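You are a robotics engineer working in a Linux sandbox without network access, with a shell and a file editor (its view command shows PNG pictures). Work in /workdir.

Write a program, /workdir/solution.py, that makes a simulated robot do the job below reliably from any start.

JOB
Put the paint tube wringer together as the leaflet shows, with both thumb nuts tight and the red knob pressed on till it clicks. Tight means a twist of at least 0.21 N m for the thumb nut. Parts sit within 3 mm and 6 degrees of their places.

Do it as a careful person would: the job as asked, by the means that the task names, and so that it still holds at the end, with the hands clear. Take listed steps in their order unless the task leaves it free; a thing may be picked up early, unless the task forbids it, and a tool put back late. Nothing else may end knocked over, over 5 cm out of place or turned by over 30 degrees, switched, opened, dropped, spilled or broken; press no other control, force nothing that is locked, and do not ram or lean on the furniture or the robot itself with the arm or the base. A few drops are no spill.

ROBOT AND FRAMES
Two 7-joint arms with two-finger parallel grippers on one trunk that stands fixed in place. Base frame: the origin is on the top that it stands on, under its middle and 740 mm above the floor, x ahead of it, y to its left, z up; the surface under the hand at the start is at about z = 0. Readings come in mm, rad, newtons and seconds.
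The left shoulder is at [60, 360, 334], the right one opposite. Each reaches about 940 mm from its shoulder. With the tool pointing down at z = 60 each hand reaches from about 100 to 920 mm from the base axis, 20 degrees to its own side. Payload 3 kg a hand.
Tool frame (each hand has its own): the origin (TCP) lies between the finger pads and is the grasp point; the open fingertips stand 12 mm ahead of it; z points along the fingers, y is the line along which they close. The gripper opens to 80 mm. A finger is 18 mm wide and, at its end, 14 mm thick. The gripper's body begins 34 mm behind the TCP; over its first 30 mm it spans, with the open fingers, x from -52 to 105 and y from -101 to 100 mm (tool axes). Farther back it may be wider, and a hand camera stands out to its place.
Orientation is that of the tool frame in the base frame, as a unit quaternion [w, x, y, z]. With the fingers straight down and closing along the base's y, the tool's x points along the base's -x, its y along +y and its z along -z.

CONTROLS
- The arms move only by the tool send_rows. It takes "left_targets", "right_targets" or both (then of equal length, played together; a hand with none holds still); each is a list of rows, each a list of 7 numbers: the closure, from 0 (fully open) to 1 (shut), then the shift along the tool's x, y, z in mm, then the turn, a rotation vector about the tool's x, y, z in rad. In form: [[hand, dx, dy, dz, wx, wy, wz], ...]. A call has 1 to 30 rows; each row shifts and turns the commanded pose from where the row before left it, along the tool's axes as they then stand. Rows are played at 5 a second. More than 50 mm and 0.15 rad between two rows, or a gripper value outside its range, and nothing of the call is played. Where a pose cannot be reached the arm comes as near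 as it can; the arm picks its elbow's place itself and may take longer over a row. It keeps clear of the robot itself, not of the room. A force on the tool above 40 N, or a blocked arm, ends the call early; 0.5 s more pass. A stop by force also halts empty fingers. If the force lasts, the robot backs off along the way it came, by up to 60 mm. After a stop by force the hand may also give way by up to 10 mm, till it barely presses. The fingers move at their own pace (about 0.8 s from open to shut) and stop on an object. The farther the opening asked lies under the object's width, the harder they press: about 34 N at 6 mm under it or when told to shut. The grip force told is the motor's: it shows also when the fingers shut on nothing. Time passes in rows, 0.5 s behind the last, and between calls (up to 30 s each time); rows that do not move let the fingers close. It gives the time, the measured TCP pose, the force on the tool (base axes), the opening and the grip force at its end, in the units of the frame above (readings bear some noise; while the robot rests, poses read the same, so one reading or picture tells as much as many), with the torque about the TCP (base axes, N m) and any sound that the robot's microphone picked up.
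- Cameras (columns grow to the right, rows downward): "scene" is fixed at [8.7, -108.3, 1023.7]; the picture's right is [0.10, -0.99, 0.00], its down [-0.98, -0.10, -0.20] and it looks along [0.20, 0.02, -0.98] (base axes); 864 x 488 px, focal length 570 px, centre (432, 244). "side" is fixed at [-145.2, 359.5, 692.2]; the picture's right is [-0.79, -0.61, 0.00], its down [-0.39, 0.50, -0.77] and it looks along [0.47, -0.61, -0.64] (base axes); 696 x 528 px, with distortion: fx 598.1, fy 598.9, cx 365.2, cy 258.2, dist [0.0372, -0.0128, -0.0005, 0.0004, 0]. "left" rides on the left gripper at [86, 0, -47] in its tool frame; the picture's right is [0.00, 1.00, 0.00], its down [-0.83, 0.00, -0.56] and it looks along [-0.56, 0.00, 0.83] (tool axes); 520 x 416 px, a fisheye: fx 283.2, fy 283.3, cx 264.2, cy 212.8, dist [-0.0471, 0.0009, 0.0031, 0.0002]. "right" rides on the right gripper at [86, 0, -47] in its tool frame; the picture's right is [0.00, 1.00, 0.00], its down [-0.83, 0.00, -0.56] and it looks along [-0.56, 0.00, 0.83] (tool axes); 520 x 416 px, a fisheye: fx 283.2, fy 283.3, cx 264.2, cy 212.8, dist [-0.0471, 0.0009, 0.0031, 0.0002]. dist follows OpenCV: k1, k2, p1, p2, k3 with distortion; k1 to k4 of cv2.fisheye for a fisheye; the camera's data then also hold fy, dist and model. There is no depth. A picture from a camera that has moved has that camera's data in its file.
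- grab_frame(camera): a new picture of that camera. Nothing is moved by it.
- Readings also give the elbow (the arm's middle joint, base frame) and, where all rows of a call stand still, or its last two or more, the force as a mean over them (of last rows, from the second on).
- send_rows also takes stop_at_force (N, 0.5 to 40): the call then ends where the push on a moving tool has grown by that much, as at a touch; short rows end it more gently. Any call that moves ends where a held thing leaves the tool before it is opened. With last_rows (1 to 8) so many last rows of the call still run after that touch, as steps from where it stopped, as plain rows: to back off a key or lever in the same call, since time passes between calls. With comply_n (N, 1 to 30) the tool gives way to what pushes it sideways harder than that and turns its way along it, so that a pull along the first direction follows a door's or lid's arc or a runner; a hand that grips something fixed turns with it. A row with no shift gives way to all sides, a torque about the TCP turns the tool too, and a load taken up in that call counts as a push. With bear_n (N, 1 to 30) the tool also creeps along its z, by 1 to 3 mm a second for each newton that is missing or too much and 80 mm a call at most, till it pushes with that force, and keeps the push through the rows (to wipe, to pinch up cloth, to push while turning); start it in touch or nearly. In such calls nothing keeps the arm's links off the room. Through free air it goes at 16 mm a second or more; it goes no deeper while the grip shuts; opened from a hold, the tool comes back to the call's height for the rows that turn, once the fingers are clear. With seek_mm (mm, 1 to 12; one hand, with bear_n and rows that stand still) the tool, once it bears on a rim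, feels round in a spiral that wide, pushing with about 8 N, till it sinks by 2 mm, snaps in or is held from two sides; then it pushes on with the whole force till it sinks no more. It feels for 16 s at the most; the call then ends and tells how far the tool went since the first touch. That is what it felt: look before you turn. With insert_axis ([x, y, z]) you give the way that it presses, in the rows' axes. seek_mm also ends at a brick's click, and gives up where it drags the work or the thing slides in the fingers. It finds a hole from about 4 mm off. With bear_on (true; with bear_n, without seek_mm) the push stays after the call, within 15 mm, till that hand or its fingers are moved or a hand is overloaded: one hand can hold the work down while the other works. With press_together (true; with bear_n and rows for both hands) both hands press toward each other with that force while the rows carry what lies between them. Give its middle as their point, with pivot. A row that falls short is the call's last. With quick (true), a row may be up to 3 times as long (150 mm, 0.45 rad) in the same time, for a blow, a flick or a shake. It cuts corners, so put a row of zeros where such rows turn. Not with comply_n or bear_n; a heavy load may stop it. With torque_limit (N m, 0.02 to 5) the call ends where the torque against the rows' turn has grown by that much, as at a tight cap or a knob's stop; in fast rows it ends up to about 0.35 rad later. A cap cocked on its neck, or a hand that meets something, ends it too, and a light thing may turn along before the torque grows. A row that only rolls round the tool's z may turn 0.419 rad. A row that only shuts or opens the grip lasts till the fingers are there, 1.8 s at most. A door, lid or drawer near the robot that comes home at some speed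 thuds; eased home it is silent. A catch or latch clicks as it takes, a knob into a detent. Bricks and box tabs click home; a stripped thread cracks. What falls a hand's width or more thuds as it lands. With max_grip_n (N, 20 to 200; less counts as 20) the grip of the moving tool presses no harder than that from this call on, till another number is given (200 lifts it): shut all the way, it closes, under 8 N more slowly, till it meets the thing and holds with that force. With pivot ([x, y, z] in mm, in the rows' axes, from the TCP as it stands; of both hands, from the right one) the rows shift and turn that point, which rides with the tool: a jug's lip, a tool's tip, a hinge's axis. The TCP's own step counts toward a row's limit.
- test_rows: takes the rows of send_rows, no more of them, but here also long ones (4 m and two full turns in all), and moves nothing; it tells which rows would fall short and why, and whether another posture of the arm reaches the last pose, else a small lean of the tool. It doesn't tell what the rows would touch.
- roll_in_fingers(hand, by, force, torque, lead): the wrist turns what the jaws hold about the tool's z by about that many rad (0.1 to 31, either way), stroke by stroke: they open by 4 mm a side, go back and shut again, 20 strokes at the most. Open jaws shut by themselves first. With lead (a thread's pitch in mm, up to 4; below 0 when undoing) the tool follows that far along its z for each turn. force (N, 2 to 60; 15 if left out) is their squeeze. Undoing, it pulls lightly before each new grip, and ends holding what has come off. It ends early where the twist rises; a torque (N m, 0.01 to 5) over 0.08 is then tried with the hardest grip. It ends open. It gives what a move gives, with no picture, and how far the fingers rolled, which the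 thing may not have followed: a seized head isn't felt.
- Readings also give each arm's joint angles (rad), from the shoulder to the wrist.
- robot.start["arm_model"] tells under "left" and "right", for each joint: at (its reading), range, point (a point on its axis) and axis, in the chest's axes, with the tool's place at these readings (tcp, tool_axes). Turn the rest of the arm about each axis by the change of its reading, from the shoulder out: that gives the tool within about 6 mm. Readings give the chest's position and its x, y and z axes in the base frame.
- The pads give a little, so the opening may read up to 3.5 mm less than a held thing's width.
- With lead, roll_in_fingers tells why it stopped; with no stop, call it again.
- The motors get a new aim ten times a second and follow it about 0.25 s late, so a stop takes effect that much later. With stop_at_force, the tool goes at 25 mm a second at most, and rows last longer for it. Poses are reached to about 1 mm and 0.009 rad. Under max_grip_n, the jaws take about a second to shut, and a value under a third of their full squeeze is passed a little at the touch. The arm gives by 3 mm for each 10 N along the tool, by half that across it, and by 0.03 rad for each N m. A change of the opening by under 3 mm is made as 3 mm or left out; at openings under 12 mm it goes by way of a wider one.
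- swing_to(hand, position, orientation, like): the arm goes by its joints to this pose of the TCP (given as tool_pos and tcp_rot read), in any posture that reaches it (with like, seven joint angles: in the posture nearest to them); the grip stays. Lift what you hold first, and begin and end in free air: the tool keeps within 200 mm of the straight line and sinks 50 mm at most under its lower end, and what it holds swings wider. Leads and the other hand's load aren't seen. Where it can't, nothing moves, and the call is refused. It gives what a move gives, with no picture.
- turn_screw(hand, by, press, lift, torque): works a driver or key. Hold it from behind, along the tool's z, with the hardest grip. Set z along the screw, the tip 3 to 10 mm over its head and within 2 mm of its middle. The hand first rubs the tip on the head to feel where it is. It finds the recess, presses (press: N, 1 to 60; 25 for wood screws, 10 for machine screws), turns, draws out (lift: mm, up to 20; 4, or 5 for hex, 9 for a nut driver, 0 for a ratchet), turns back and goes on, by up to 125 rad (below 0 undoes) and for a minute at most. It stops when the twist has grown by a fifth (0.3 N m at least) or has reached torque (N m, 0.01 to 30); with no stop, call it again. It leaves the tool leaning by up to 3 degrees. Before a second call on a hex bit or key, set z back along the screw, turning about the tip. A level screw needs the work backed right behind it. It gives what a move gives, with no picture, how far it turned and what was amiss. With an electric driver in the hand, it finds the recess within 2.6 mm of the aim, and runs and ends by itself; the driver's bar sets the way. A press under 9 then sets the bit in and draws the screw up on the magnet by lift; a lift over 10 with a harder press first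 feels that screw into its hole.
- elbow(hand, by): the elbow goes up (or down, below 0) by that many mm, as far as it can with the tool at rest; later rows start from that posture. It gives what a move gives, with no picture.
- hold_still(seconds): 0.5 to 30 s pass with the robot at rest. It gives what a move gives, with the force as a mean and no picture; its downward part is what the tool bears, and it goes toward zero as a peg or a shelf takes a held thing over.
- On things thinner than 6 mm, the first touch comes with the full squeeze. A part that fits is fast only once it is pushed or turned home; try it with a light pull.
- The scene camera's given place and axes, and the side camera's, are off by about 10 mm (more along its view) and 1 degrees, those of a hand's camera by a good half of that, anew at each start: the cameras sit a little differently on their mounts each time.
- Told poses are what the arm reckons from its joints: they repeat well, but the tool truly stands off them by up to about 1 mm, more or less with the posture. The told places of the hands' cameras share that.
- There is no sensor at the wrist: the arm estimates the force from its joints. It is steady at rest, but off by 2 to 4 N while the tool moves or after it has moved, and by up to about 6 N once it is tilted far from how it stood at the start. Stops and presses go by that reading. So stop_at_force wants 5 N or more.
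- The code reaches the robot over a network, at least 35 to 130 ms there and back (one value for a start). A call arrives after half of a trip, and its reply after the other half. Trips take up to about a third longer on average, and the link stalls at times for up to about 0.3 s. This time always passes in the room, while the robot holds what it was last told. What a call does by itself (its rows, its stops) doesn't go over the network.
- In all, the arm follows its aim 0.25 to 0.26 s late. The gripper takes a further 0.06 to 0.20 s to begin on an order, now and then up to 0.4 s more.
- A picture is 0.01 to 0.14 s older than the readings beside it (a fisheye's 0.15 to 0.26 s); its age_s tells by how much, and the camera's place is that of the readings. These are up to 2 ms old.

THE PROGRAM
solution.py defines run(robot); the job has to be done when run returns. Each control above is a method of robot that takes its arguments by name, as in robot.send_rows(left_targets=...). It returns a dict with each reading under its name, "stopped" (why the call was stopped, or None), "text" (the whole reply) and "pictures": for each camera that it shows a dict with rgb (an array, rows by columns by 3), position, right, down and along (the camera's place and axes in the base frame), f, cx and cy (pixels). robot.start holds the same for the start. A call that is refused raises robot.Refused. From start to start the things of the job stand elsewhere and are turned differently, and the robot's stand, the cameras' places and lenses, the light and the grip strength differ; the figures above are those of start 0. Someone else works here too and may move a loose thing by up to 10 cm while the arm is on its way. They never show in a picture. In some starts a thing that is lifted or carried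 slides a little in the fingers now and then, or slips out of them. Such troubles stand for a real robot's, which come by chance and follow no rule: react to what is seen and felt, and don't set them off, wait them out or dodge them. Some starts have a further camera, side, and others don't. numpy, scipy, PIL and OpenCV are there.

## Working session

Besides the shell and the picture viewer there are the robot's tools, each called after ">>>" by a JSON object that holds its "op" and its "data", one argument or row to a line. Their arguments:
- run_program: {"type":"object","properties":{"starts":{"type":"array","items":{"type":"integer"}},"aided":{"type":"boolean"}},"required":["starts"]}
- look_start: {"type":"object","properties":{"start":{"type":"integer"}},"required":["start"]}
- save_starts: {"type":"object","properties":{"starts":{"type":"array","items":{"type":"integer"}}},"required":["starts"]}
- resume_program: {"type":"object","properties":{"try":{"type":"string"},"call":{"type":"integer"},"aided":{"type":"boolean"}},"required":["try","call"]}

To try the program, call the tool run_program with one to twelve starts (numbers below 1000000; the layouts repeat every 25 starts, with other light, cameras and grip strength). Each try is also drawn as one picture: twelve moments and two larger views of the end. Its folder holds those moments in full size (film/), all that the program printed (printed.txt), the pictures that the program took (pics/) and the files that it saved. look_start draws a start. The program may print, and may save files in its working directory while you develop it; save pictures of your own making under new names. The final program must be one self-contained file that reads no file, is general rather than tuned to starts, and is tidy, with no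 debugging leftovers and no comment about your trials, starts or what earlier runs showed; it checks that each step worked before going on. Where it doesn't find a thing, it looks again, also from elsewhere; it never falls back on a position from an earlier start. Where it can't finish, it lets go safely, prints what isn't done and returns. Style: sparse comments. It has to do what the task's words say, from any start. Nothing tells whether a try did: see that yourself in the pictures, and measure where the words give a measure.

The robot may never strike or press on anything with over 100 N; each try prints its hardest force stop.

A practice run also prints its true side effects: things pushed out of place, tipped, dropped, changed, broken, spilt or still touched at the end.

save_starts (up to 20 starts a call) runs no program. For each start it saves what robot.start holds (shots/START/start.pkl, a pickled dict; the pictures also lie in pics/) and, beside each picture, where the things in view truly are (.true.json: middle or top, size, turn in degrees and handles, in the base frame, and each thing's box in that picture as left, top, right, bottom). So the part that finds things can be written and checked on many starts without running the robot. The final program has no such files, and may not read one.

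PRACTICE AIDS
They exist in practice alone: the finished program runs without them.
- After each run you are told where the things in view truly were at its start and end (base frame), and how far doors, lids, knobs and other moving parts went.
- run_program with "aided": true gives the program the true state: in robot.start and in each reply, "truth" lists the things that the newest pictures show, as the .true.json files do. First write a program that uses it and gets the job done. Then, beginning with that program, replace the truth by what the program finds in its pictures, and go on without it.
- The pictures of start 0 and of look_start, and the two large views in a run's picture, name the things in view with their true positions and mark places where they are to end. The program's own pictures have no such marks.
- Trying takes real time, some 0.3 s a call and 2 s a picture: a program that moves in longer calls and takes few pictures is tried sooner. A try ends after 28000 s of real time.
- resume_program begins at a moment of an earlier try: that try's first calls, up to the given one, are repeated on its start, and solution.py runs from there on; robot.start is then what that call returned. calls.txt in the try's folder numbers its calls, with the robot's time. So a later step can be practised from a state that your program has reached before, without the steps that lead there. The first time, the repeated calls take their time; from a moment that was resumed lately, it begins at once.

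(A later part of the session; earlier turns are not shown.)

```bash
cd /workdir; ls; ls runs | tail -5; ls runs/019_start20 | head -30; wc -l src/*.py; wc -l runs/019_start20/printed.txt runs/019_start20/log.txt; head -c 6000 runs/019_start20/printed.txt
```

```text
dev
out
pics
runs
shots
solution.py
src
start0
015_start2
016_start2
017_start2
018_start20
019_start20
calls.txt
film
film.png
log.txt
pics
printed.txt
solution.py
state0.pkl
state1.pkl
state2.pkl
state3.pkl
state4.pkl
state5.pkl
views.pkl
   85 src/a_math.py
  108 src/b_kin.py
  179 src/c_room.py
  101 src/d_arm.py
  105 src/e_shapes.py
  133 src/f_kinds.py
  143 src/g_view.py
  107 src/g_wfind.py
  174 src/h_plan.py
  216 src/i_survey.py
  261 src/j_job.py
 1612 total
    505 runs/019_start20/printed.txt
   6116 runs/019_start20/log.txt
   6621 total
#0 #1 #2 #3 #4 #5 leaflet 0.5000281327518057 [ 509. -199.]
#6 #7 #8 #9 right camera fitted, share 0.75 0 [ 5.335 -0.04   7.098 -0.012  0.008 -0.006] [ 309.1 -250.3    0.5] 0.05
leaflet 0.6361630879503479 [ 498. -194.]
long roller [(0.69, 135.0, -158.0), (0.48, 520.0, -59.0), (0.38, 42.0, -444.0)]
short roller [(0.57, 83.0, -132.0), (0.48, 31.0, -440.0), (0.47, 524.0, -53.0)]
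#10 #11   examined [0.67]
red knob [(0.75, 261.0, -11.0), (0.64, 258.0, -23.0)]
bridge plate [(0.93, 315.0, -435.0), (0.71, 317.0, -449.0), (0.67, 313.0, -421.0)]
tube guide [(0.85, 419.0, -252.0), (0.45, 418.0, -262.0)]
brass block [(0.77, 238.0, -563.0), (0.69, 282.0, -524.0), (0.52, 241.0, -21.0)]
brass block [(0.69, 282.0, -524.0), (0.52, 241.0, -21.0), (0.43, 134.0, -200.0)]
thumb nut [(0.39, 426.0, -238.0), (0.37, 402.0, -236.0), (0.36, 401.0, -265.0)]
#12 #13   examined [0.25]
#14 #15   examined [0.32]
thumb nut [(0.39, 426.0, -238.0), (0.37, 402.0, -236.0), (0.36, 401.0, -265.0)]
#16 #17   examined [0.24]
#18 #19   examined [0.37]
#20 #21 #22 #23 #24 thumb nut [(0.79, 116.0, -624.0), (0.61, 124.0, -634.0), (0.54, 115.0, -623.0)]
#25 #26   examined [0.14, 0.16, 0.12, 0.13, 0.18, 0.12]
#27 #28   examined [0.23, 0.35, 0.3, 0.31, 0.31, 0.3]
#29 #30   examined [0.28, 0.41, 0.31, 0.39, 0.09, 0.33]
thumb nut [(0.79, 116.0, -624.0), (0.61, 124.0, -634.0), (0.54, 115.0, -623.0)]
#31 #32   examined [0.14, 0.15, 0.12, 0.13, 0.19, 0.12]
#33 #34   examined [0.27, 0.33, 0.34, 0.28, 0.37, 0.26]
#35 #36   examined [0.33, 0.4, 0.3, 0.37, 0.08, 0.32]
#37 #38 #39 #40 #41 #42 thumb nut [(0.63, 116.0, -623.0), (0.53, 397.0, -278.0), (0.49, 487.0, -254.0)]
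#43 #44   examined [0.1, 0.16, 0.09, 0.13, 0.15, 0.12]
#45 #46   examined [0.32, 0.47, 0.31, 0.38, 0.35, 0.34]
#47 #48   examined [0.27, 0.34, 0.29, 0.34, 0.37, 0.28]
thumb nut [(0.63, 116.0, -623.0), (0.53, 397.0, -278.0), (0.49, 487.0, -254.0)]
#49 #50   examined [0.0, 0.13, 0.16, 0.13, 0.17, 0.13]
#51 #52   examined [0.31, 0.49, 0.34, 0.37, 0.36, 0.32]
#53 #54   examined [0.25, 0.35, 0.28, 0.33, 0.38, 0.27]
#55 #56 #57 #58 #59 #60 thumb nut [(0.54, 540.0, 12.0), (0.53, 62.0, -435.0), (0.52, 536.0, -75.0)]
#61 #62   examined [0.33, 0.44, 0.35, 0.35, 0.32, 0.33]
#63 #64   examined [0.29, 0.43, 0.37, 0.33, 0.35, 0.32]
#65 #66   examined [0.45, 0.4, 0.33, 0.37, 0.1, 0.29]
thumb nut [(0.54, 540.0, 12.0), (0.53, 62.0, -435.0), (0.52, 536.0, -75.0)]
#67 #68   examined [0.35, 0.48, 0.37, 0.35, 0.32, 0.33]
#69 #70   examined [0.3, 0.43, 0.35, 0.31, 0.34, 0.32]
#71 #72   examined [0.4, 0.4, 0.28, 0.37, 0.11, 0.33]
#73 #74 #75 #76 #77 #78 thumb nut [(0.71, 545.0, 11.0), (0.52, 402.0, -279.0), (0.49, 405.0, -267.0)]
#79 #80   examined [0.33, 0.49, 0.33, 0.37, 0.36, 0.33]
#81 #82   examined [0.35, 0.42, 0.37, 0.32, 0.33, 0.32]
#83 #84   examined [0.33, 0.33, 0.3, 0.32, 0.34, 0.27]
thumb nut [(0.71, 545.0, 11.0), (0.52, 402.0, -279.0), (0.49, 405.0, -267.0)]
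#85 #86   examined [0.34, 0.44, 0.34, 0.35, 0.35, 0.34]
#87 #88   examined [0.32, 0.41, 0.36, 0.31, 0.31, 0.33]
#89 #90   examined [0.26, 0.36, 0.29, 0.33, 0.35, 0.29]
[step 0 call 320] long roller right direct 8.3 at 664.8
#91   above: 0.76 [ 0.98  0.15  0.26 -0.    0.   -0.  ]
#92   down: 0.71 [-0.06  0.55  1.22  0.01  0.    0.  ]
R R #93   in hand: 0.61 [ 0.5 -0.3  0.5] [-0.   0.2 -0. ] width 23.1  frame: 0.73 [0.4 0.4 0.9]
#94   in hand: 0.58 [ 0.6 -0.2 -0.1] [-0.   0.2 -0. ] width 23.1  frame: 0.70 [0.5 0.2 1. ]
  in: False [0.1 0.1 0.4] [-0.3  4.7  1. ]
#95   seated: 0.73 [-0.8 -0.9 -1.3] 1.6
[step 1 call 358] short roller right direct 6.7 at 719.2
#96   above: 0.70 [-0.82 -0.21 -0.07 -0.    0.    0.  ]
#97   down: 0.67 [-0.14  0.62  1.52  0.01  0.   -0.  ]
R #98   in hand: 0.48 [ 0.3 -0.6 -0.1] [0.  0.8 0.1] width 23.1  frame: 0.76 [ 0.3 -0.1  0.9]
#99   in hand: 0.47 [-0.6 -0.5  0.1] [0.  0.8 0.2] width 23.1  frame: 0.68 [ 0.3 -0.4  0.8]
  in: False [ 0.  -0.   0.4] [ 0.2 -1.   5.1]
#100   seated: 0.69 [-0.2  0.6  1.7] 1.8
[step 2 call 397] brass block right direct 5.8 at 770.2
#101   above: 0.86 [ 2.66 -0.27  0.23 -0.   -0.    0.  ]
#102   down: 0.85 [-0.65 -0.02  1.58  0.   -0.    0.  ]
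#103   in hand: 0.74 [-2.  -0.6  0.5] [ 0.6 -1.9  0.5] width 16.5  frame: 0.69 [-0.   0.1  0.9]
#104   in hand: 0.82 [ 0.3 -0.   0.5] [-0.5  2.1  0.1] width 16.5  frame: 0.67 [-0.1  0.1  1.1]
  in: False [0.4 0.3 0.4] [ 1.  -1.1  1. ]
#105   seated: 0.91 [-0.4  0.   0.2] 1.6
[step 3 call 432] brass block right direct 5.4 at 810.8
#106   above: 0.00 [ -2.62 -16.9   -0.     0.     0.    -0.51]
the brass block is not where it was
#107 #108 #109 tube guide [(0.54, 419.0, -250.0), (0.49, 419.0, -253.0), (0.31, -14.0, -472.0)]
#110 #111   examined [0.72]
brass block [(0.81, 293.0, -517.0), (0.62, 125.0, -199.0), (0.5, 129.0, -201.0)]
thumb nut [(0.7, 159.0, -560.0), (0.52, 429.0, -240.0), (0.47, 407.0, -235.0)]
thumb nut [(0.52, 429.0, -240.0), (0.47, 407.0, -235.0), (0.28, 12.0, -459.0)]
#112 #113   examined [0.32]
#114 #115 #116 #117 #118 #119 thumb nut [(0.71, 544.0, 13.0), (0.53, 69.0, -456.0), (0.53, 149.0, -555.0)]
#120 #121   examined [0.32, 0.41, 0.33, 0.37, 0.21, 0.31]
#122 #123   examined [0.31, 0.43, 0.31, 0.34, 0.33, 0.3]
#124 #125   examined [0.31, 0.43, 0.37, 0.3, 0.31, 0.33]
#126 #127 #128 #129 #130 #131 thumb nut [(0.59, 152.0, -552.0), (0.59, 536.0, 11.0), (0.53, 69.0, -456.0)]
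#132 #133   examined [0.34, 0.45, 0.32, 0.39, 0.34, 0.33]
#134 #135   examined [0.25, 0.38, 0.29, 0.29, 0.38, 0.29]
#136 #137   examined [0.34, 0.4, 0.31, 0.36, 0.11, 0.33]
#138 #139 #140 #141 #142 #143 thumb nut [(0.56, 75.0, -450.0), (0.54, 532.0, 4.0), (0.52, 403.0, -280.0)]
#144 #145   examined [0.36, 0.47, 0.33, 0.35, 0.37, 0.33]
#146 #147   examined [0.31, 0.41, 0.29, 0.4, 0.11, 0.33]
#148 #149   examined [0.31, 0.43, 0.31, 0.33, 0.33, 0.32]
#150 #151 #152 #153 #154 #155 thumb nut [(0.55, 403.0, -280.0), (0.51, 408.0, -238.0), (0.5, 497.0, -180.0)]
#156 #157   examined [0.32, 0.46, 0.35, 0.32, 0.33, 0.32]
#158 #159   examined [0.3, 0.4, 0.34, 0.36, 0.24
```

```bash
cd /workdir; cat src/a_math.py src/b_kin.py src/c_room.py
```

```text
"""Puts the paint tube wringer together, guided by the hand cameras. Lengths are in mm."""
import contextlib
from itertools import product

import cv2
import numpy as np
from scipy.spatial.transform import Rotation

EX, EY, EZ = np.eye(3)
HAND_DOWN = np.diag([-1.0, 1.0, -1.0, 1.0])


class Failed(Exception):
    """A step did not work out."""


# ---------------------------------------------------------------- poses

def turn(axis, angle):
    x, y, z = axis / np.linalg.norm(axis)
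    k = np.array([[0, -z, y], [z, 0, -x], [-y, x, 0]])
    angle = np.asarray(angle, float)[..., None, None]
    return np.eye(3) + np.sin(angle) * k + (1 - np.cos(angle)) * (k @ k)


def pose(position=(0, 0, 0), rotation=np.eye(3)):
    position = np.asarray(position, float)
    out = np.zeros(np.broadcast_shapes(position.shape[:-1], rotation.shape[:-2]) + (4, 4))
    out[..., :3, :3], out[..., :3, 3], out[..., 3, 3] = rotation, position, 1
    return out


def shift(x=0.0, y=0.0, z=0.0):
    return pose((x, y, z))


def spin(axis, degrees):
    return pose(rotation=turn(axis, np.radians(degrees)))


def inverse(t):
    return np.linalg.inv(t)


def rotate(rotation, vector):
    return np.einsum('...ij,...j->...i', rotation, vector)


def carry(t, points):
    return np.asarray(points, float) @ t[:3, :3].T + t[:3, 3]


def rotvec(rotation):
    return Rotation.from_matrix(rotation).as_rotvec()


def nudge(step):
    return pose(step[:3], Rotation.from_rotvec(step[3:]).as_matrix())


def between(a, b, fraction):
    w = rotvec(a[:3, :3].T @ b[:3, :3])
    return pose(a[:3, 3] + fraction * (b[:3, 3] - a[:3, 3]),
                a[:3, :3] @ Rotation.from_rotvec(fraction * w).as_matrix())


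def apart(a, b):
    """Distance and angle in degrees between two poses."""
    return (np.linalg.norm(a[:3, 3] - b[:3, 3]),
            np.degrees(np.linalg.norm(rotvec(a[:3, :3].T @ b[:3, :3]))))


def sampled(waypoints, step):
    out = [waypoints[0]]
    for a, b in zip(waypoints, waypoints[1:]):
        distance, angle = apart(a, b)
        n = max(1, int(np.ceil(max(distance, 2 * angle) / step)))
        out += [between(a, b, (i + 1) / n) for i in range(n)]
    return np.array(out)


def heading(t):
    return np.degrees(np.arctan2(-t[0, 1], t[1, 1]))


# ---------------------------------------------------------------- kinematics

def angle_about(axis, a, b):
    return np.arctan2(np.cross(a, b) @ axis, (a * b).sum(-1) - (a @ axis) * (b @ axis))


def two_turns(outer, inner, a, b, branch):
    """Angles about two crossing axes that together take vector a to vector b."""
    c, normal = outer @ inner, np.cross(outer, inner)
    u = (c * (a @ inner) - b @ outer) / (c * c - 1)
    v = (c * (b @ outer) - a @ inner) / (c * c - 1)
    w = branch * np.sqrt(((a * a).sum(-1) - u * u - v * v - 2 * u * v * c) / (normal @ normal))
    middle = u[:, None] * outer + v[:, None] * inner + w[:, None] * normal
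    return angle_about(outer, middle, b), angle_about(inner, a, middle)


class Chain:
    """One arm's joints, and the balls that stand for its links."""

    def __init__(self, start, side):
        model = start['arm_model'][side]
        chest = pose(start['chest position'], np.array(start['chest axes']).T)
        self.rest = np.array(model['at'])
        self.low, self.high = np.array(model['range']).T
        self.points = carry(chest, model['point'])
        self.axes = np.array(model['axis']) @ chest[:3, :3].T
        self.axes /= np.linalg.norm(self.axes, axis=1)[:, None]
        self.tool = chest @ pose(model['tcp'], Rotation.from_matrix(np.array(model['tool_axes']).T).as_matrix())
        self.shoulder = self.points[1]
        self.foot = self.shoulder * [1, 1, 0]

        hand = 1 if side == 'right' else -1
        shoulder, elbow, wrist = self.points[[1, 3, 5]]
        across, bend, tilt = hand * self.axes[[1, 3, 5]]
        upper = (self.points[2] - shoulder) / np.linalg.norm(self.points[2] - shoulder)
        fore = self.axes[4] * np.sign(self.axes[4] @ (wrist - elbow))
        balls = [(0, self.foot + (2.5, 6.5 * hand, z), 95) for z in (50, 72, 95, 118)]
        balls += [(1, shoulder - z * EZ - y * across, 58) for z, y in ((130, 0), (85, 30), (45, 55), (0, 72), (0, 25))]
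        balls += [(2, shoulder + z * upper + y * across, 58)
                  for z, y in ((0, 72), (0, 25), (50, 55), (100, 25), (150, 0), (200, 0))]
        balls += [(3, shoulder + 255 * upper + 20 * bend, 66), (3, elbow + 55 * bend, 62), (4, elbow - 55 * bend, 62)]
        balls += [(5, wrist - z * fore + y * tilt, r) for z, y, r in (
            (330, -20, 66), (270, 0, 60), (215, 10, 58), (165, 50, 45), (115, 80, 38), (65, 85, 40), (0, 75, 54))]
        balls += [(6, wrist, 56)] + [(6, carry(self.tool, (0, 0, -z)), 56) for z in (165, 205, 245)]
        self.ball_link, self.ball_at, self.ball_radius = (np.array(column) for column in zip(*balls))
        self.trunk = np.flatnonzero(self.ball_link <= 2)
        self.upper = self.trunk[self.ball_link[self.trunk] > 0]
        self.far = np.flatnonzero(self.ball_link >= 5)[-7:]

    def links(self, q):
        out = [np.broadcast_to(np.eye(4), q.shape[:-1] + (4, 4))]
        for i, (point, axis) in enumerate(zip(self.points, self.axes)):
            rotation = turn(axis, q[..., i] - self.rest[i])
            out.append(out[-1] @ pose(point - rotation @ point, rotation))
        return np.stack(out, -3)

    def forward(self, q):
        return self.links(q)[..., 7, :, :] @ self.tool

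    def balls(self, links):
        links = links[..., self.ball_link, :, :]
        return rotate(links[..., :3, :3], self.ball_at) + links[..., :3, 3]

    def margin(self, q):
        return np.minimum(q - self.low, self.high - q).min(-1)

    def postures(self, target, spacing=0.06):
        """All joint sets that reach a tool pose, for a row of angles of the last joint."""
        last = np.arange(self.low[6], self.high[6], spacing)
        wrist_branch, shoulder_branch = np.repeat([[1, 1, -1, -1], [1, -1, 1, -1]], len(last), axis=1)
        d7 = np.tile(last, 4) - self.rest[6]
        (shoulder, elbow, wrist), axes = self.points[[1, 3, 5]], self.axes
        motion, unroll = target @ inverse(self.tool), turn(axes[6], -d7)
        outer = motion[:3, :3] @ unroll
        reach = shoulder - carry(motion, unroll @ (wrist - self.points[6]) + self.points[6])
        fore, upper = wrist - elbow, shoulder - elbow
        bent = angle_about(axes[3], upper, fore)
        with np.errstate(invalid='ignore'):
            cosine = (fore @ fore + upper @ upper - (reach ** 2).sum(-1)) / (2 * np.sqrt((fore @ fore) * (upper @ upper)))
            d4 = np.sign(bent) * np.arccos(cosine) - bent
            unbend = turn(axes[3], -d4)
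            d5, d6 = two_turns(axes[4], axes[5], rotate(outer.transpose(0, 2, 1), reach), unbend @ upper - fore, wrist_branch)
            inner = outer @ turn(axes[5], -d6) @ turn(axes[4], -d5) @ unbend
            d1, d2 = two_turns(axes[0], axes[1], np.tile(axes[2], (len(d7), 1)), inner @ axes[2], shoulder_branch)
            d3 = angle_about(axes[2], axes[3], turn(axes[1], -d2) @ turn(axes[0], -d1) @ inner @ axes[3])
            middle = (self.low + self.high) / 2
            q = np.stack([d1, d2, d3, d4, d5, d6, d7], -1) + self.rest
            q = (q - middle + np.pi) % (2 * np.pi) - np.pi + middle
            return q[self.margin(q) > 0]

    def follow(self, q, poses):
        """Joint sets along a row of tool poses, by least joint motion as the arm itself goes."""
        out = []
        for target in poses:
            for _ in range(2):
                links = self.links(q)
                tool = links[:, 7] @ self.tool
                axes = rotate(links[:, 1:, :3, :3], self.axes)
                points = rotate(links[:, 1:, :3, :3], self.points) + links[:, 1:, :3, 3]
                jacobian = np.concatenate([np.cross(axes, tool[:, None, :3, 3] - points) / 300, axes], -1)
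                error = np.c_[(target[:3, 3] - tool[:, :3, 3]) / 300,
                              rotvec(target[:3, :3] @ tool[:, :3, :3].transpose(0, 2, 1))]
                square = jacobian.transpose(0, 2, 1) @ jacobian + 1e-5 * np.eye(6)
                q = q + rotate(jacobian, np.linalg.solve(square, error[..., None])[..., 0])
            out.append(q)
        return np.stack(out, 1)


# ---------------------------------------------------------------- clearances

FAR = 60.0


class Boxes:
    """Oriented boxes, each given as (x0, x1, y0, y1, z0, z1)."""

    def __init__(self, *spans, poses=None, halves=None):
        if poses is None:
            spans = np.array(spans, float).reshape(-1, 3, 2)
            poses, halves = pose(spans.mean(2)), np.ptp(spans, axis=2) / 2
        self.poses, self.halves = poses, halves

    def at(self, t, grow=0.0):
        return Boxes(poses=t @ self.poses, halves=self.halves + grow)

    def __add__(self, other):
        return Boxes(poses=np.concatenate([self.poses, other.poses]), halves=np.concatenate([self.halves, other.halves]))

    def without_near(self, point, distance):
        keep = ball_gaps(point[None, None], 0, self.poses, self.halves)[0, 0] > distance
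        return Boxes(poses=self.poses[keep], halves=self.halves[keep])

    def lowest(self, tools):
        riding = tools[:, None] @ self.poses
        return (riding[..., 2, 3] - (np.abs(riding[..., 2, :3]) * self.halves).sum(-1)).min(1)

    def hide(self, points, eye):
        """Which points have a box between them and the eye."""
        rotations = self.poses[:, :3, :3]
        start = (eye - self.poses[:, None, :3, 3]) @ rotations
        with np.errstate(all='ignore'):
            a, b = ((side * self.halves[:, None] - start) / ((points - eye) @ rotations) for side in (1, -1))
        return (np.minimum(a, b).max(2, initial=0) < np.maximum(a, b).min(2, initial=0.995)).any(0)


HAND_BODY = (Boxes((-20, 20, -100, 100, -46, -34), (-24, 24, -102, 102, -70, -46), (-31, 31, -102, 102, -100, -70),
                   (-40, 40, -80, 80, -155, -100), (-52, -24, -19, 19, -79, -43))
             + Boxes((-13, 13, -22, 22, -15, 15)).at(shift(87, 0, -62) @ spin(EY, -34))
             + Boxes((-28, 28, -6, 6, -5, 5)).at(shift(52, 0, -79) @ spin(EY, -22)))


def finger_boxes(opening):
    return Boxes(*[(-x, x, s * (opening / 2 + y0), s * (opening / 2 + y1), z0, z1) for s in (1, -1)
                   for x, y0, y1, z0, z1 in ((9, 0, 14, -7, 12), (10, 6, 21, -18, -7), (11, 12, 28, -34, -18))])


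def clears_table(tools, opening):
    return (HAND_BODY.lowest(tools) > 4) & (finger_boxes(opening).lowest(tools) > 1.2)


def ball_gaps(centres, radii, poses, halves):
    """Gaps from balls (n, b) to boxes (n, k) or (k), as an array (n, b, k)."""
    local = (centres[:, None] - poses[..., None, :3, 3]) @ poses[..., :3, :3]
    outside = np.maximum(np.abs(local) - halves[:, None], 0)
    return (np.sqrt((outside ** 2).sum(-1)) - radii).transpose(0, 2, 1)


def box_gaps(tools, moving, fixed):
    """Least gap, by separating axes, between boxes riding on each tool pose and fixed boxes."""
    if len(tools) > 500:
        return np.r_[box_gaps(tools[:500], moving, fixed), box_gaps(tools[500:], moving, fixed)]
    riding = tools[:, None] @ moving.poses
    near = ball_gaps(riding[..., :3, 3], np.linalg.norm(moving.halves, axis=1), fixed.poses, fixed.halves)
    n, i, j = np.nonzero(near < FAR / 2)
    a, b, ha, hb = riding[n, i], fixed.poses[j], moving.halves[i], fixed.halves[j]
    back = a[:, :3, :3].transpose(0, 2, 1)
    r, t = back @ b[:, :3, :3], rotate(back, b[:, :3, 3] - a[:, :3, 3])
    size = np.abs(r)
    one, two = [1, 2, 0], [2, 0, 1]
    faces = np.maximum(np.abs(t) - ha - rotate(size, hb),
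                       np.abs(rotate(r.transpose(0, 2, 1), t)) - hb - rotate(size.transpose(0, 2, 1), ha))
    edges = (np.abs(t[:, two, None] * r[:, one] - t[:, one, None] * r[:, two])
             - ha[:, one, None] * size[:, two] - ha[:, two, None] * size[:, one]
             - hb[:, None, one] * size[:, :, two] - hb[:, None, two] * size[:, :, one])
    edges = np.where(size < 0.999, edges / np.sqrt(np.maximum(1 - r * r, 1e-6)), -FAR)
    near[n, i, j] = np.maximum(faces.max(1), edges.max((1, 2)))
    return np.minimum(near.min((1, 2)), FAR)


class Space:
    """What one arm, with a given hand shape, has to keep clear of."""

    def __init__(self, arm, other, obstacles, hand):
        self.chain, self.obstacles, self.hand = arm.chain, obstacles, hand
        self.other = (other.chain.balls(other.chain.links(other.q)),
                      other.chain.ball_radius + np.where(other.chain.ball_link > 0, 18, 0))
        self.obstacles += HAND_BODY.at(other.tool, 25)

    def hand_gap(self, tools):
        foot = self.chain.ball_link == 0
        centres = np.r_[self.other[0], self.chain.ball_at[foot]]
        radii = np.r_[self.other[1], self.chain.ball_radius[foot]]
        robot = ball_gaps(centres[None], radii, tools[:, None] @ self.hand.poses, self.hand.halves).min((1, 2))
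        return np.minimum(box_gaps(tools, self.hand, self.obstacles), robot)

    def arm_gap(self, q):
        chain = self.chain
        links = chain.links(q)
        balls, radii = chain.balls(links), chain.ball_radius
        moving = chain.ball_link > 1
        room = ball_gaps(balls[:, moving], radii[moving], self.obstacles.poses, self.obstacles.halves)
        other = np.linalg.norm(balls[:, moving, None] - self.other[0], axis=-1) - radii[moving, None] - self.other[1]
        own = (np.linalg.norm(balls[:, chain.far, None] - balls[:, None, chain.trunk], axis=-1)
               - radii[chain.far, None] - radii[chain.trunk])
        hand = ball_gaps(balls[:, chain.upper], radii[chain.upper],
                         (links[:, 7] @ chain.tool)[:, None] @ self.hand.poses, self.hand.halves)
        gaps = [room.min((1, 2)) - 10, other.min((1, 2)), own.min((1, 2)), hand.min((1, 2)) - 8]
        return np.minimum(np.min(gaps, 0), FAR)

    def gap(self, q):
        return np.minimum(self.arm_gap(q), self.hand_gap(self.chain.forward(q)))

    def ways(self, path):
        """Postures at the start of a straight-lined tool path that can follow it, and their costs."""
        chain = self.chain
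        q = chain.postures(path[0])
        q = q[chain.margin(q) > 0.02]
        if len(q):
            q = q[self.arm_gap(q) > 0]
        if not len(q):
            return q, np.zeros(0)
        poses = sampled(path, 14)
        track = chain.follow(q, poses)
        margin = chain.margin(track).min(1)
        stride = np.abs(np.diff(track, axis=1)).max((1, 2), initial=0)
        good = (margin > 0.02) & (stride < 0.3)
        q, track, margin, stride = q[good], track[good], margin[good], stride[good]
        if not len(q):
            return q, np.zeros(0)
        gap = np.min([self.arm_gap(track[:, i]) for i in {0, len(poses) // 2, len(poses) - 1}], 0)
        elbow = chain.balls(chain.links(q))[:, chain.ball_link == 3, 2].min(1)
        cost = (6 * (1 - np.minimum(margin / 0.2, 1)) ** 2 + 4 * (1 - np.minimum(gap / 30, 1)) ** 2
                + 15 * np.maximum(stride - 0.08, 0) + np.maximum(560 - elbow, 0) / 120)
        return q[gap > 0], cost[gap > 0]

    def route(self, start, goal, random):
        """Joint waypoints from one posture to another, with more room the farther from both ends."""
        chain = self.chain
        ends = np.array([start, goal])
        end_gaps, end_tools = self.gap(ends), chain.forward(ends)[:, :3, 3]
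        floor = min(end_tools[:, 2].min() - 10, 120)

        def free(a, b):
            n = int(np.abs(b - a).max() / 0.035) + 2
            line = a + np.linspace(0, 1, n)[:, None] * (b - a)
            for q in (line[::6], line):
                tools = chain.forward(q)
                away = np.linalg.norm(tools[:, None, :3, 3] - end_tools, axis=2)
                need = np.minimum((np.minimum(0.7 * end_gaps, end_gaps - 1) + 0.1 * away).min(1), 22)
                if (tools[:, 2, 2] > 0).any() or tools[:, 2, 3].min() < floor or (self.gap(q) < need).any():
                    return False
            return True

        if free(start, goal):
            return [goal]
        trees = [[[start]], [[goal]]]
        for i in range(700):
            grown, other = trees[i % 2], trees[1 - i % 2]
            aim = start + random.random() * (goal - start) + random.normal(size=7) * random.uniform(0.1, 1.0)
            aim = np.clip(aim, chain.low + 0.03, chain.high - 0.03)
            near = min(grown, key=lambda branch: np.linalg.norm(branch[-1] - aim))
            aim = near[-1] + (aim - near[-1]) * min(1, random.uniform(0.15, 1.0) / np.linalg.norm(aim - near[-1]))
            if not free(near[-1], aim):
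                continue
            grown.append(near + [aim])
            meet = min(other, key=lambda branch: np.linalg.norm(branch[-1] - aim))
            if free(aim, meet[-1]):
                path = grown[-1] + meet[::-1]
                path = path[::-1] if i % 2 else path
                out, at = [], 0
                while at < len(path) - 1:
                    at = next(k for k in range(len(path) - 1, at, -1) if k == at + 1 or free(path[at], path[k]))
                    out.append(path[at])
                return out
        return None
```

```bash
cd /workdir; cat src/d_arm.py src/e_shapes.py src/f_kinds.py
```

```text
# ---------------------------------------------------------------- arm control

class Arm:
    def __init__(self, robot, side):
        self.robot, self.side = robot, side
        self.chain = Chain(robot.start, side)
        self.lens = np.eye(4)
        self.calibrated = False
        self.parked = np.eye(4)
        self.closure = 0.0
        self.held = self.in_hand = self.as_taken = self.held_width = None
        self.way_out = []
        self.read(robot.start)

    def read(self, reply):
        self.reply = reply
        w, x, y, z = reply[self.side + '_tcp_rot']
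        self.tool = pose(reply[self.side + '_tool_pos'], Rotation.from_quat([x, y, z, w]).as_matrix())
        self.q = np.array(reply[self.side + '_joint angles'])
        self.width = reply[self.side + '_gripper_width']
        self.force = np.array(reply[self.side + '_wrist_force'])
        return reply['stopped']

    def rows(self, waypoints, speed):
        rows, at = [], self.tool
        for target in waypoints:
            distance, angle = apart(at, target)
            n = max(1, int(np.ceil(max(distance / (speed / 5), angle / min(8, speed / 10)))))
            for i in range(n):
                step = inverse(between(at, target, i / n)) @ between(at, target, (i + 1) / n)
                rows.append([self.closure, *step[:3, 3].tolist(), *rotvec(step[:3, :3]).tolist()])
            at = target
        return rows

    def play(self, rows, **options):
        for i in range(0, len(rows), 30):
            if self.read(self.robot.send_rows(**{self.side + '_targets': rows[i:i + 30]}, **options)):
                break
        return self.reply['stopped']

    def still(self, count=1):
        return [[self.closure] + [0.0] * 6] * count

    def move(self, *waypoints, speed=100, **options):
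        return self.play(self.rows(waypoints, speed) + self.still(), **options)

    def feel_to(self, target, force=8.0):
        """Goes on gently, and fails at a touch well short of the target."""
        self.way_out.append(self.tool)
        if self.move(target, speed=50, stop_at_force=force) and apart(self.tool, target)[0] > 2.5:
            raise Failed(f'the {self.side} hand met something on its way')

    def back_out(self):
        while self.way_out:
            target = self.way_out.pop()
            if self.move(target, speed=50, stop_at_force=15):
                self.move(target, speed=25, stop_at_force=25)

    def settle_at(self, target, speed=60):
        for _ in range(3):
            if self.move(target, speed=speed):
                raise Failed(f'the {self.side} hand was stopped: {self.reply["stopped"]}')
            distance, angle = apart(self.tool, target)
            if distance < 0.25 and angle < 0.25:
                break
        if distance > 1.5 or angle > 1.5:
            raise Failed(f'the {self.side} hand cannot reach its pose')

    def can_follow(self, waypoints):
        text = self.robot.test_rows(**{self.side + '_targets': self.rows(waypoints, 100)[:30]})['text']
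        return 'would fall short' not in text

    def open_to(self, width, **options):
        self.closure = float(np.clip(1 - width / 80, 0, 1))
        self.play(self.still(), **options)

    def swing(self, q, target=None):
        """Goes straight in joint space, in hops short enough for the arm to make no detour."""
        line = self.q + np.linspace(0, 1, 11)[:, None] * (q - self.q)
        track = self.chain.forward(line)[:, :3, 3]
        bulge = np.linalg.norm(track - np.linspace(track[0], track[-1], 11), axis=1).max()
        if bulge < 100 and track[:, 2].min() > min(track[0, 2], track[-1, 2]) - 25:
            goal = self.chain.forward(q) if target is None else target
            x, y, z, w = Rotation.from_matrix(goal[:3, :3]).as_quat().tolist()
            try:
                if self.read(self.robot.swing_to(hand=self.side, position=goal[:3, 3].tolist(),
                                                 orientation=[w, x, y, z], like=q.tolist())):
                    raise Failed(f'the {self.side} arm was stopped: {self.reply["stopped"]}')
                return
            except self.robot.Refused:
                if np.abs(q - self.q).max() < 0.3:
                    raise
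        self.swing(line[5])
        self.swing(q, target)

    def links(self):
        upper = self.chain.ball_link > 0
        return Boxes(poses=pose(self.chain.balls(self.chain.links(self.q))[upper]),
                     halves=np.outer(self.chain.ball_radius[upper], [0.85] * 3))


# ---------------------------------------------------------------- shapes

class Piece:
    """A convex prism or cone over an outline; a rim is only an edge, such as the mouth of a hole."""

    def __init__(self, outline, start, end, along_y=False, smooth=False, rim=False, taper=1.0):
        outline = np.asarray(outline, float)
        n, middle = len(outline), outline.mean(0)
        a, b = np.c_[outline, np.full(n, start)], np.c_[middle + taper * (outline - middle), np.full(n, end)]
        out, up = np.cross(np.roll(a, -1, 0) - a, b - a), np.tile(EZ * np.sign(end - start), (n, 1))
        out *= np.sign(((a - a.mean(0)) * out).sum()) / np.linalg.norm(out, axis=1)[:, None]
        order = [0, 2, 1] if along_y else [0, 1, 2]
        self.rim, self.round = rim, smooth
        self.corners = np.r_[a, b][:, order]
        self.normals = np.r_[out, up[:1], -up[:1]][:, order]
        self.levels = np.r_[(out * a).sum(1), up[0] @ b[0], -up[0] @ a[0]]
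        edges = [np.stack([b, np.roll(b, -1, 0), up if rim else out, up], 1)]
        if not rim:
            edges += [np.stack([a, np.roll(a, -1, 0), out, -up], 1), np.stack([a, b, out, np.roll(out, 1, 0)], 1)]
        self.edges = np.concatenate(edges)[..., order]
        self.smooth = (np.arange(len(self.edges)) >= 2 * n) & smooth


def ring(x, y, radius, n=24):
    angles = np.arange(n) * 2 * np.pi / n
    return np.c_[x + radius * np.cos(angles), y + radius * np.sin(angles)]


def cuboid(x0, x1, y0, y1, z0, z1):
    return Piece([(x0, y0), (x1, y0), (x1, y1), (x0, y1)], z0, z1)


def rod(x, y, radius, start, end, along_y=False, end_radius=None):
    return Piece(ring(x, y, radius), start, end, along_y, smooth=True, taper=(end_radius or radius) / radius)


def hole(x, y, radius, inside, mouth, along_y=False):
    return Piece(ring(x, y, radius, 16), inside, mouth, along_y, rim=True)


class Shape:
    """A union of pieces, with points spread along its outer edges. A turn about its axis does not show."""

    def __init__(self, pieces, step, axis=None):
        self.axis = axis
        self.solids = [piece for piece in pieces if not piece.rim]
        columns = []
        for piece in pieces:
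            start, end = piece.edges[:, 0], piece.edges[:, 1]
            length = np.linalg.norm(end - start, axis=1)
            counts = np.maximum(1, np.round(length / step)).astype(int)
            edge = np.repeat(np.arange(len(counts)), counts)
            points = start[edge] + (end - start)[edge] * np.concatenate([(np.arange(n) + 0.5) / n for n in counts])[:, None]
            keep = np.ones(len(points), bool)
            for solid in self.solids:
                if solid is not piece and not piece.rim:
                    keep &= (points @ solid.normals.T - solid.levels).max(1) > (-0.05 if piece.round else 0.05)
            edge = edge[keep]
            columns.append((points[keep], ((end - start) / length[:, None])[edge], piece.edges[edge, 2:], piece.smooth[edge]))
        self.points, self.tangents, self.faces, self.smooth = (np.concatenate(c) for c in zip(*columns))
        self.corners = np.concatenate([solid.corners for solid in self.solids])
        self.cores = np.concatenate([0.4 * solid.corners.mean(0) + 0.6 * solid.corners[::len(solid.corners) // 8][:8]
                                     for solid in self.solids])
        self.middle = (self.corners.min(0) + self.corners.max(0)) / 2
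        self.radius = np.linalg.norm(self.corners - self.middle, axis=1).max()

    def hides(self, points, eye):
        hidden = np.zeros(len(points), bool)
        rays = eye - points
        for solid in self.solids:
            slope = rays @ solid.normals.T
            with np.errstate(all='ignore'):
                t = (solid.levels - 0.08 - points @ solid.normals.T) / slope
            hidden |= np.where(slope < 0, t, 0).max(1) < np.where(slope > 0, t, 1).min(1)
        return hidden

    def facing(self, eye):
        front = np.einsum('nfi,ni->nf', self.faces, eye - self.points) > 0
        index = np.flatnonzero(np.where(self.smooth, front[:, 0] != front[:, 1], front.any(1)))
        return index[~self.hides(self.points[index], eye)]


# The frame's origin lies on the table under the middle of the rollers; y runs along them.
SIDES = (1, -1)
TOP, STUD_X, STUD_Y, STUD_TOP, PEG_X, PEG_Y, PEG_TOP = 91.0, 17.0, 45.0, 110.0, -43.0, 17.0, 57.3
FRAME_SHAPE = Shape(
    [cuboid(-71.7, 44.7, -74.9, 74.9, 0, 8.4), cuboid(-10.3, 10.3, 49.7, 53.6, 32, 56)]
    + [Piece([(t * 4.6, 8.4), (t * 4.6, TOP - 3), (t * 6.3, TOP), (t * 25.8, TOP), (t * 25.8, 8.4)], s * 40.4, s * 49.7, True)
       for s in SIDES for t in SIDES]
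    + [piece for s in SIDES for piece in (
        cuboid(-4.6, 4.6, s * 40.4, s * 49.7, 8.4, 39.7), rod(s * STUD_X, s * STUD_Y, 3.1, TOP, STUD_TOP - 0.4),
        rod(PEG_X, s * PEG_Y, 7.9, 8.4, 50), rod(PEG_X, s * PEG_Y, 2.2, 50, PEG_TOP))], 2.5)
FRAME_BOXES = Boxes((-72, 45, -75, 75, 0, 8.5), *[(x - 4, x + 4, s * 60, s * 68, 8, 10.5) for x in (-62.4, 33.8) for s in SIDES],
                    (-11, 11, 50, 54, 30, 57), *[span for s in SIDES for span in (
    (-26, -4.5, s * 40, s * 50, 0, TOP), (4.5, 26, s * 40, s * 50, 0, TOP), (-5, 5, s * 40, s * 50, 0, 40),
    (s * STUD_X - 3, s * STUD_X + 3, s * 42, s * 48, TOP, STUD_TOP + 1),
    (PEG_X - 8, PEG_X + 8, s * 9, s * 25, 0, 50), (PEG_X - 3, PEG_X + 3, s * 14, s * 20, 50, PEG_TOP))])
CRADLE_BOXES = Boxes((-50, 50, -49, 49, -24, -18), (-50, 50, 40, 49, -24, 3), (-50, 50, -49, -40, -24, 3))
CHOCK_BOXES = Boxes((-30, 30, -16, 44, -29, -24), (-30, 30, -16, -12.5, -29, -13), (-30, 30, 0.5, 13, -29, -5))
LEAFLET_SHAPE = Shape([Piece([(0, 0), (2, 0), (162, 265), (160, 265)], -210, 210, True)], 8)
LEAFLET_BOXES = (Boxes((0, 8, -212, 212, 0, 312)).at(spin(EY, 31)) + Boxes((20, 200, -212, 212, 0, 30), (90, 200, -212, 212, 0, 150)))
FOOT_BOXES = Boxes((-156, 8, -96, 96, 0, 16), (-135, 0, -68, 68, 0, 100), (0, 66, -45, 45, 0, 140), (-55, 45, -62, 62, 0, 140))
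MAST_BOXES = Boxes((-48, 48, -48, 48, 0, 40), (-110, 66, -32, 32, 40, 85), (-30, 30, -25, 25, 0, 1200))


# ---------------------------------------------------------------- the parts

def grip(point, yaw, lean, depth):
    """Tool pose with the given point that far ahead of the TCP; at yaw 0 the fingers close along y."""
    return shift(*point) @ spin(EZ, yaw) @ spin(EY, -lean) @ HAND_DOWN @ shift(z=-depth)


def low_grip(x, y, yaw, lean, tip):
    """A grip whose fingertips end at the given height."""
    angle = np.radians(lean)
    return grip((x, y, tip + 6 * np.cos(angle) + 9 * abs(np.sin(angle))), yaw, lean, 6)


def patch(x=(0, 0), y=(0, 0), z=(0, 0)):
    return np.array(list(product(*(np.linspace(low, high, int((high - low) / 1.5) + 1) for low, high in (x, y, z)))))


class Pinch:
    """A pair of faces that the fingers can close on, given as points midway between them."""

    def __init__(self, points, yaw, width, cost=0.0):
        self.points, self.yaw, self.width, self.cost = points, yaw, width, cost

    def holds(self, kind, random, count=6000):
        """Random tool poses on these faces, and what each costs for a small or lopsided contact."""
        rotations = (turn(EZ, np.radians(self.yaw + 180 * random.integers(2, size=count)))
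                     @ turn(EY, np.radians(3 * random.integers(120, size=count))))
        holds = pose(random.choice(self.points, count), rotations) @ pose(random.uniform((-8, 0, -11), (8, 0, 0), (count, 3)))
        local = (self.points - holds[:, None, :3, 3]) @ rotations
        touched = (np.abs(local[..., 0]) < 8) & (np.abs(local[..., 2] - 2.5) < 8.5)
        contact = touched.sum(1) / touched.sum(1).max()
        lever = np.linalg.norm(touched @ self.points / np.maximum(touched.sum(1), 1)[:, None] - kind.shape.middle, axis=1)
        good = (contact > 0.25) & (box_gaps(holds, HAND_BODY + finger_boxes(self.width + 5), kind.boxes) > 1)
        return holds[good], (self.cost + 4 * (1 - contact) + lever / 10)[good]


class Kind:
    """grips: (cost, tool pose, width) fit for mounting; pinches: only fit for shifting or turning the part.
    pick_turns, seat_turns: (cost, turn) that leave the part as good as unchanged.
    entries: (cost, shifts off the seat from free air to where the part is let go).
    rests: (how often it has to be turned before it can be mounted, pose on the table)."""

    def __init__(self, name, colour, shape, boxes, grips, pinches, pick_turns, seat_turns, entries, tilts, holder=None):
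        self.name, self.colour, self.shape, self.boxes, self.grips, self.pinches = name, colour, shape, boxes, grips, pinches
        self.pick_turns, self.seat_turns, self.entries = pick_turns, seat_turns, entries
        self.rests = [(stage, shift(z=-carry(tilt, shape.corners)[:, 2].min()) @ tilt) for stage, tilt in tilts]
        self.stocked = self.rests[0][1] if holder is None else shift(z=holder)

    def stage(self, place):
        return max(self.rests, key=lambda rest: max(rest[1][2, :3] @ (place @ twist)[2, :3] for _, twist in self.pick_turns))[0]


def leans(limit):
    return [(0.4 * (lean / 15) ** 2, lean) for lean in range(-limit, limit + 1, 15)]


UPRIGHT = (0, np.eye(4))
HALF_TURNS = [(0, spin(EZ, 0)), (0, spin(EZ, 180))]
YAWS = [(0, spin(EZ, angle)) for angle in range(0, 360, 15)]
ROLLS = [((angle / 20) ** 2, spin(EY, angle)) for angle in (0, 10, -10, 20, -20, 32, -32, 45, -45)]


def roller(name, end, height, drops):
    shape = Shape([rod(0, 0, 11.9, -35, 35, True)] + [piece for s, tip in ((1, 49.5), (-1, end)) for piece in (
        rod(0, 0, 7.5, s * 35, s * 39.2, True, 3.9), rod(0, 0, 3.9, s * 39.2, s * (tip - 1), True),
        rod(0, 0, 3.9, s * (tip - 1), s * tip, True, 2.9))], 2, EY)
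    return Kind(
        name, 'grey', shape, Boxes((-12, 12, -35, 35, -12, 12), (-4, 4, -end, 49.5, -4, 4)),
        [(abs(y) / 15 + abs(lean) / 15, grip((0, y, 0), yaw, lean, 3), 24)
         for yaw in (90, -90) for y in (0, 7, -7, 12, -12) for lean in (0, 8, -8, 20, -20)],
        [Pinch(patch(y=(-30, 30)), 90, 24)], ROLLS, ROLLS,
        [(drop / 4, [shift(0, -0.4, z) for z in (116 - height, 100 - height, drop)]) for drop in drops], [UPRIGHT], 24)


LONG_ROLLER = roller('long roller', 68.2, 44, (0, 6, 11, 16))
SHORT_ROLLER = roller('short roller', 49.5, 68, (0,))
BLOCK = Kind(
    'brass block', 'brass',
    Shape([cuboid(-9, 9, s * 5.35, s * 8.7, 0, 18) for s in SIDES] + [cuboid(-4.15, 4.15, -5.35, 5.35, 0, 18)], 1),
    Boxes((-9, 9, -8.6, 8.6, 0, 18)),
    [(cost + tip / 2.5 - 1, low_grip(0, 0, 0, lean, tip), 17) for cost, lean in leans(30) for tip in (2.5, 7)],
    [Pinch(patch(x=(-9, 9), z=(0, 18)), 0, 17), Pinch(patch(y=(-8.5, 8.5), z=(0, 18)), 90, 18, 1)],
    HALF_TURNS, HALF_TURNS, [(drop / 6, [shift(z=40), shift(z=23), shift(z=drop)]) for drop in (4, 8.5)],
    [UPRIGHT, (1, spin(EY, 90)), (1, spin(EX, 90))])
BRIDGE = Kind(
    'bridge plate', 'blue',
    Shape([Piece([(s * 19.5 + 6.6 * np.cos(a), t * 49.6 + 6.6 * np.sin(a))
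                  for k, (s, t) in enumerate(((1, 1), (-1, 1), (-1, -1), (1, -1)))
                  for a in np.pi / 2 * (k + np.arange(4) / 3)], 0, 7.8, smooth=True)]
          + [hole(s * STUD_X, s * STUD_Y, 3.2, *levels) for s in SIDES for levels in ((6.8, 7.8), (1, 0))], 2),
    Boxes((-26, 26, -56, 56, 0, 8)),
    [(2 * cost + abs(y) / 10, low_grip(0, y, 90, lean, 1.3), 52) for y in (0, 15, -15) for cost, lean in leans(30)],
    [Pinch(patch(y=(-45, 45), z=(0, 8)), 90, 52)],
    HALF_TURNS, HALF_TURNS, [(0, [shift(z=36), shift(z=23), shift()])],
    [UPRIGHT, (1, spin(EX, 90)), (2, spin(EX, 180))])
NUT = Kind(
    'thumb nut', 'grey',
    Shape([rod(0, 0, 13.8, 4.5, 15), rod(0, 0, 7, 0, 4.5), hole(0, 0, 3.6, 14, 15), hole(0, 0, 3.6, 1, 0)], 1.2, EZ),
    Boxes((-14, 14, -14, 14, 0, 15)),
    [(0, low_grip(0, 0, 0, 0, 2.5), 28)], [Pinch(patch(x=(-3, 3), z=(5, 14.5)), 0, 28)],
    YAWS, YAWS, [(0, [shift(z=30), shift(z=15), shift()])], [UPRIGHT, (1, spin(EY, 90)), (2, spin(EY, 180))])
GUIDE = Kind(
    'tube guide', 'grey',
    Shape([cuboid(-26, 26, s * 24.9, s * 28, 0, 16) for s in SIDES] + [cuboid(-26, 26, -24.9, 24.9, 0, 6.2)]
          + [hole(0, s * PEG_Y, 3.1, *levels) for s in SIDES for levels in ((5.2, 6.2), (1, 0))], 1.6),
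    Boxes((-26, 26, -28, 28, 0, 6), (-26, 26, 25, 28, 0, 16), (-26, 26, -28, -25, 0, 16)),
    [(abs(lean) / 20 - x / 12 + tip / 5, low_grip(x, 0, yaw, lean * s, tip), 56)
     for yaw, s in ((0, 1), (180, -1)) for x in (-5, -10, -15, -19) for lean in (0, 10, 20, 30) for tip in (2, 6)],
    [Pinch(patch(x=(-24, 24), z=(0, 16)), 0, 56), Pinch(patch(y=(-26, 26), z=(0, 6)), 90, 52, 1),
     Pinch(patch((-24, 24), (26.5, 26.5), (6, 16)), 0, 3, 2)],
    HALF_TURNS, HALF_TURNS[:1], [(0, [shift(-17, 0, 24), shift(-15, 0, 11), shift(z=11), shift()])],
    [UPRIGHT, (1, spin(EY, 90)), (1, spin(EX, 90)), (2, spin(EY, 180))])
KNOB = Kind(
    'red knob', 'red',
    Shape([rod(0, 0, 22.6, -11.8, 0, True), rod(0, 0, 8.9, 0, 14, True), hole(0, 0, 5, 13, 14, True)], 1.6, EY),
    Boxes((-24, 24, -12, 0, -24, 24), (-9, 9, 0, 14, -9, 9)),
    [(abs(lean - 25) / 20, grip((0, -8, 0), yaw, s * lean, 6), 47) for yaw, s in ((90, 1), (-90, -1))
     for lean in (10, 17, 25, 35, 45)],
    [Pinch(patch(y=(-11, -1), z=(-4, 4)), 90, 47), Pinch(patch((-8, 8), (-6, -6), (12, 22)), 0, 12, 1)],
    ROLLS + [(4, spin(EY, angle)) for angle in range(60, 301, 30)], ROLLS, [(0, [shift(y=-36), shift(y=-22), shift()])],
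    [UPRIGHT, (0, spin(EX, -45)), (0, spin(EX, -90)), (1, spin(EX, 90))], 29)

STEPS = [(LONG_ROLLER, shift(z=44)), (SHORT_ROLLER, shift(z=68)),
         (BLOCK, shift(0, STUD_Y, 72)), (BLOCK, shift(0, -STUD_Y, 72)), (BRIDGE, shift(z=TOP)),
         (NUT, shift(STUD_X, STUD_Y, TOP + 8)), (NUT, shift(-STUD_X, -STUD_Y, TOP + 8)),
         (GUIDE, shift(PEG_X, 0, 50)), (KNOB, shift(0, -66, 44))]


class Part:
    def __init__(self, kind, place):
        self.kind, self.place, self.mounted = kind, place, False
```

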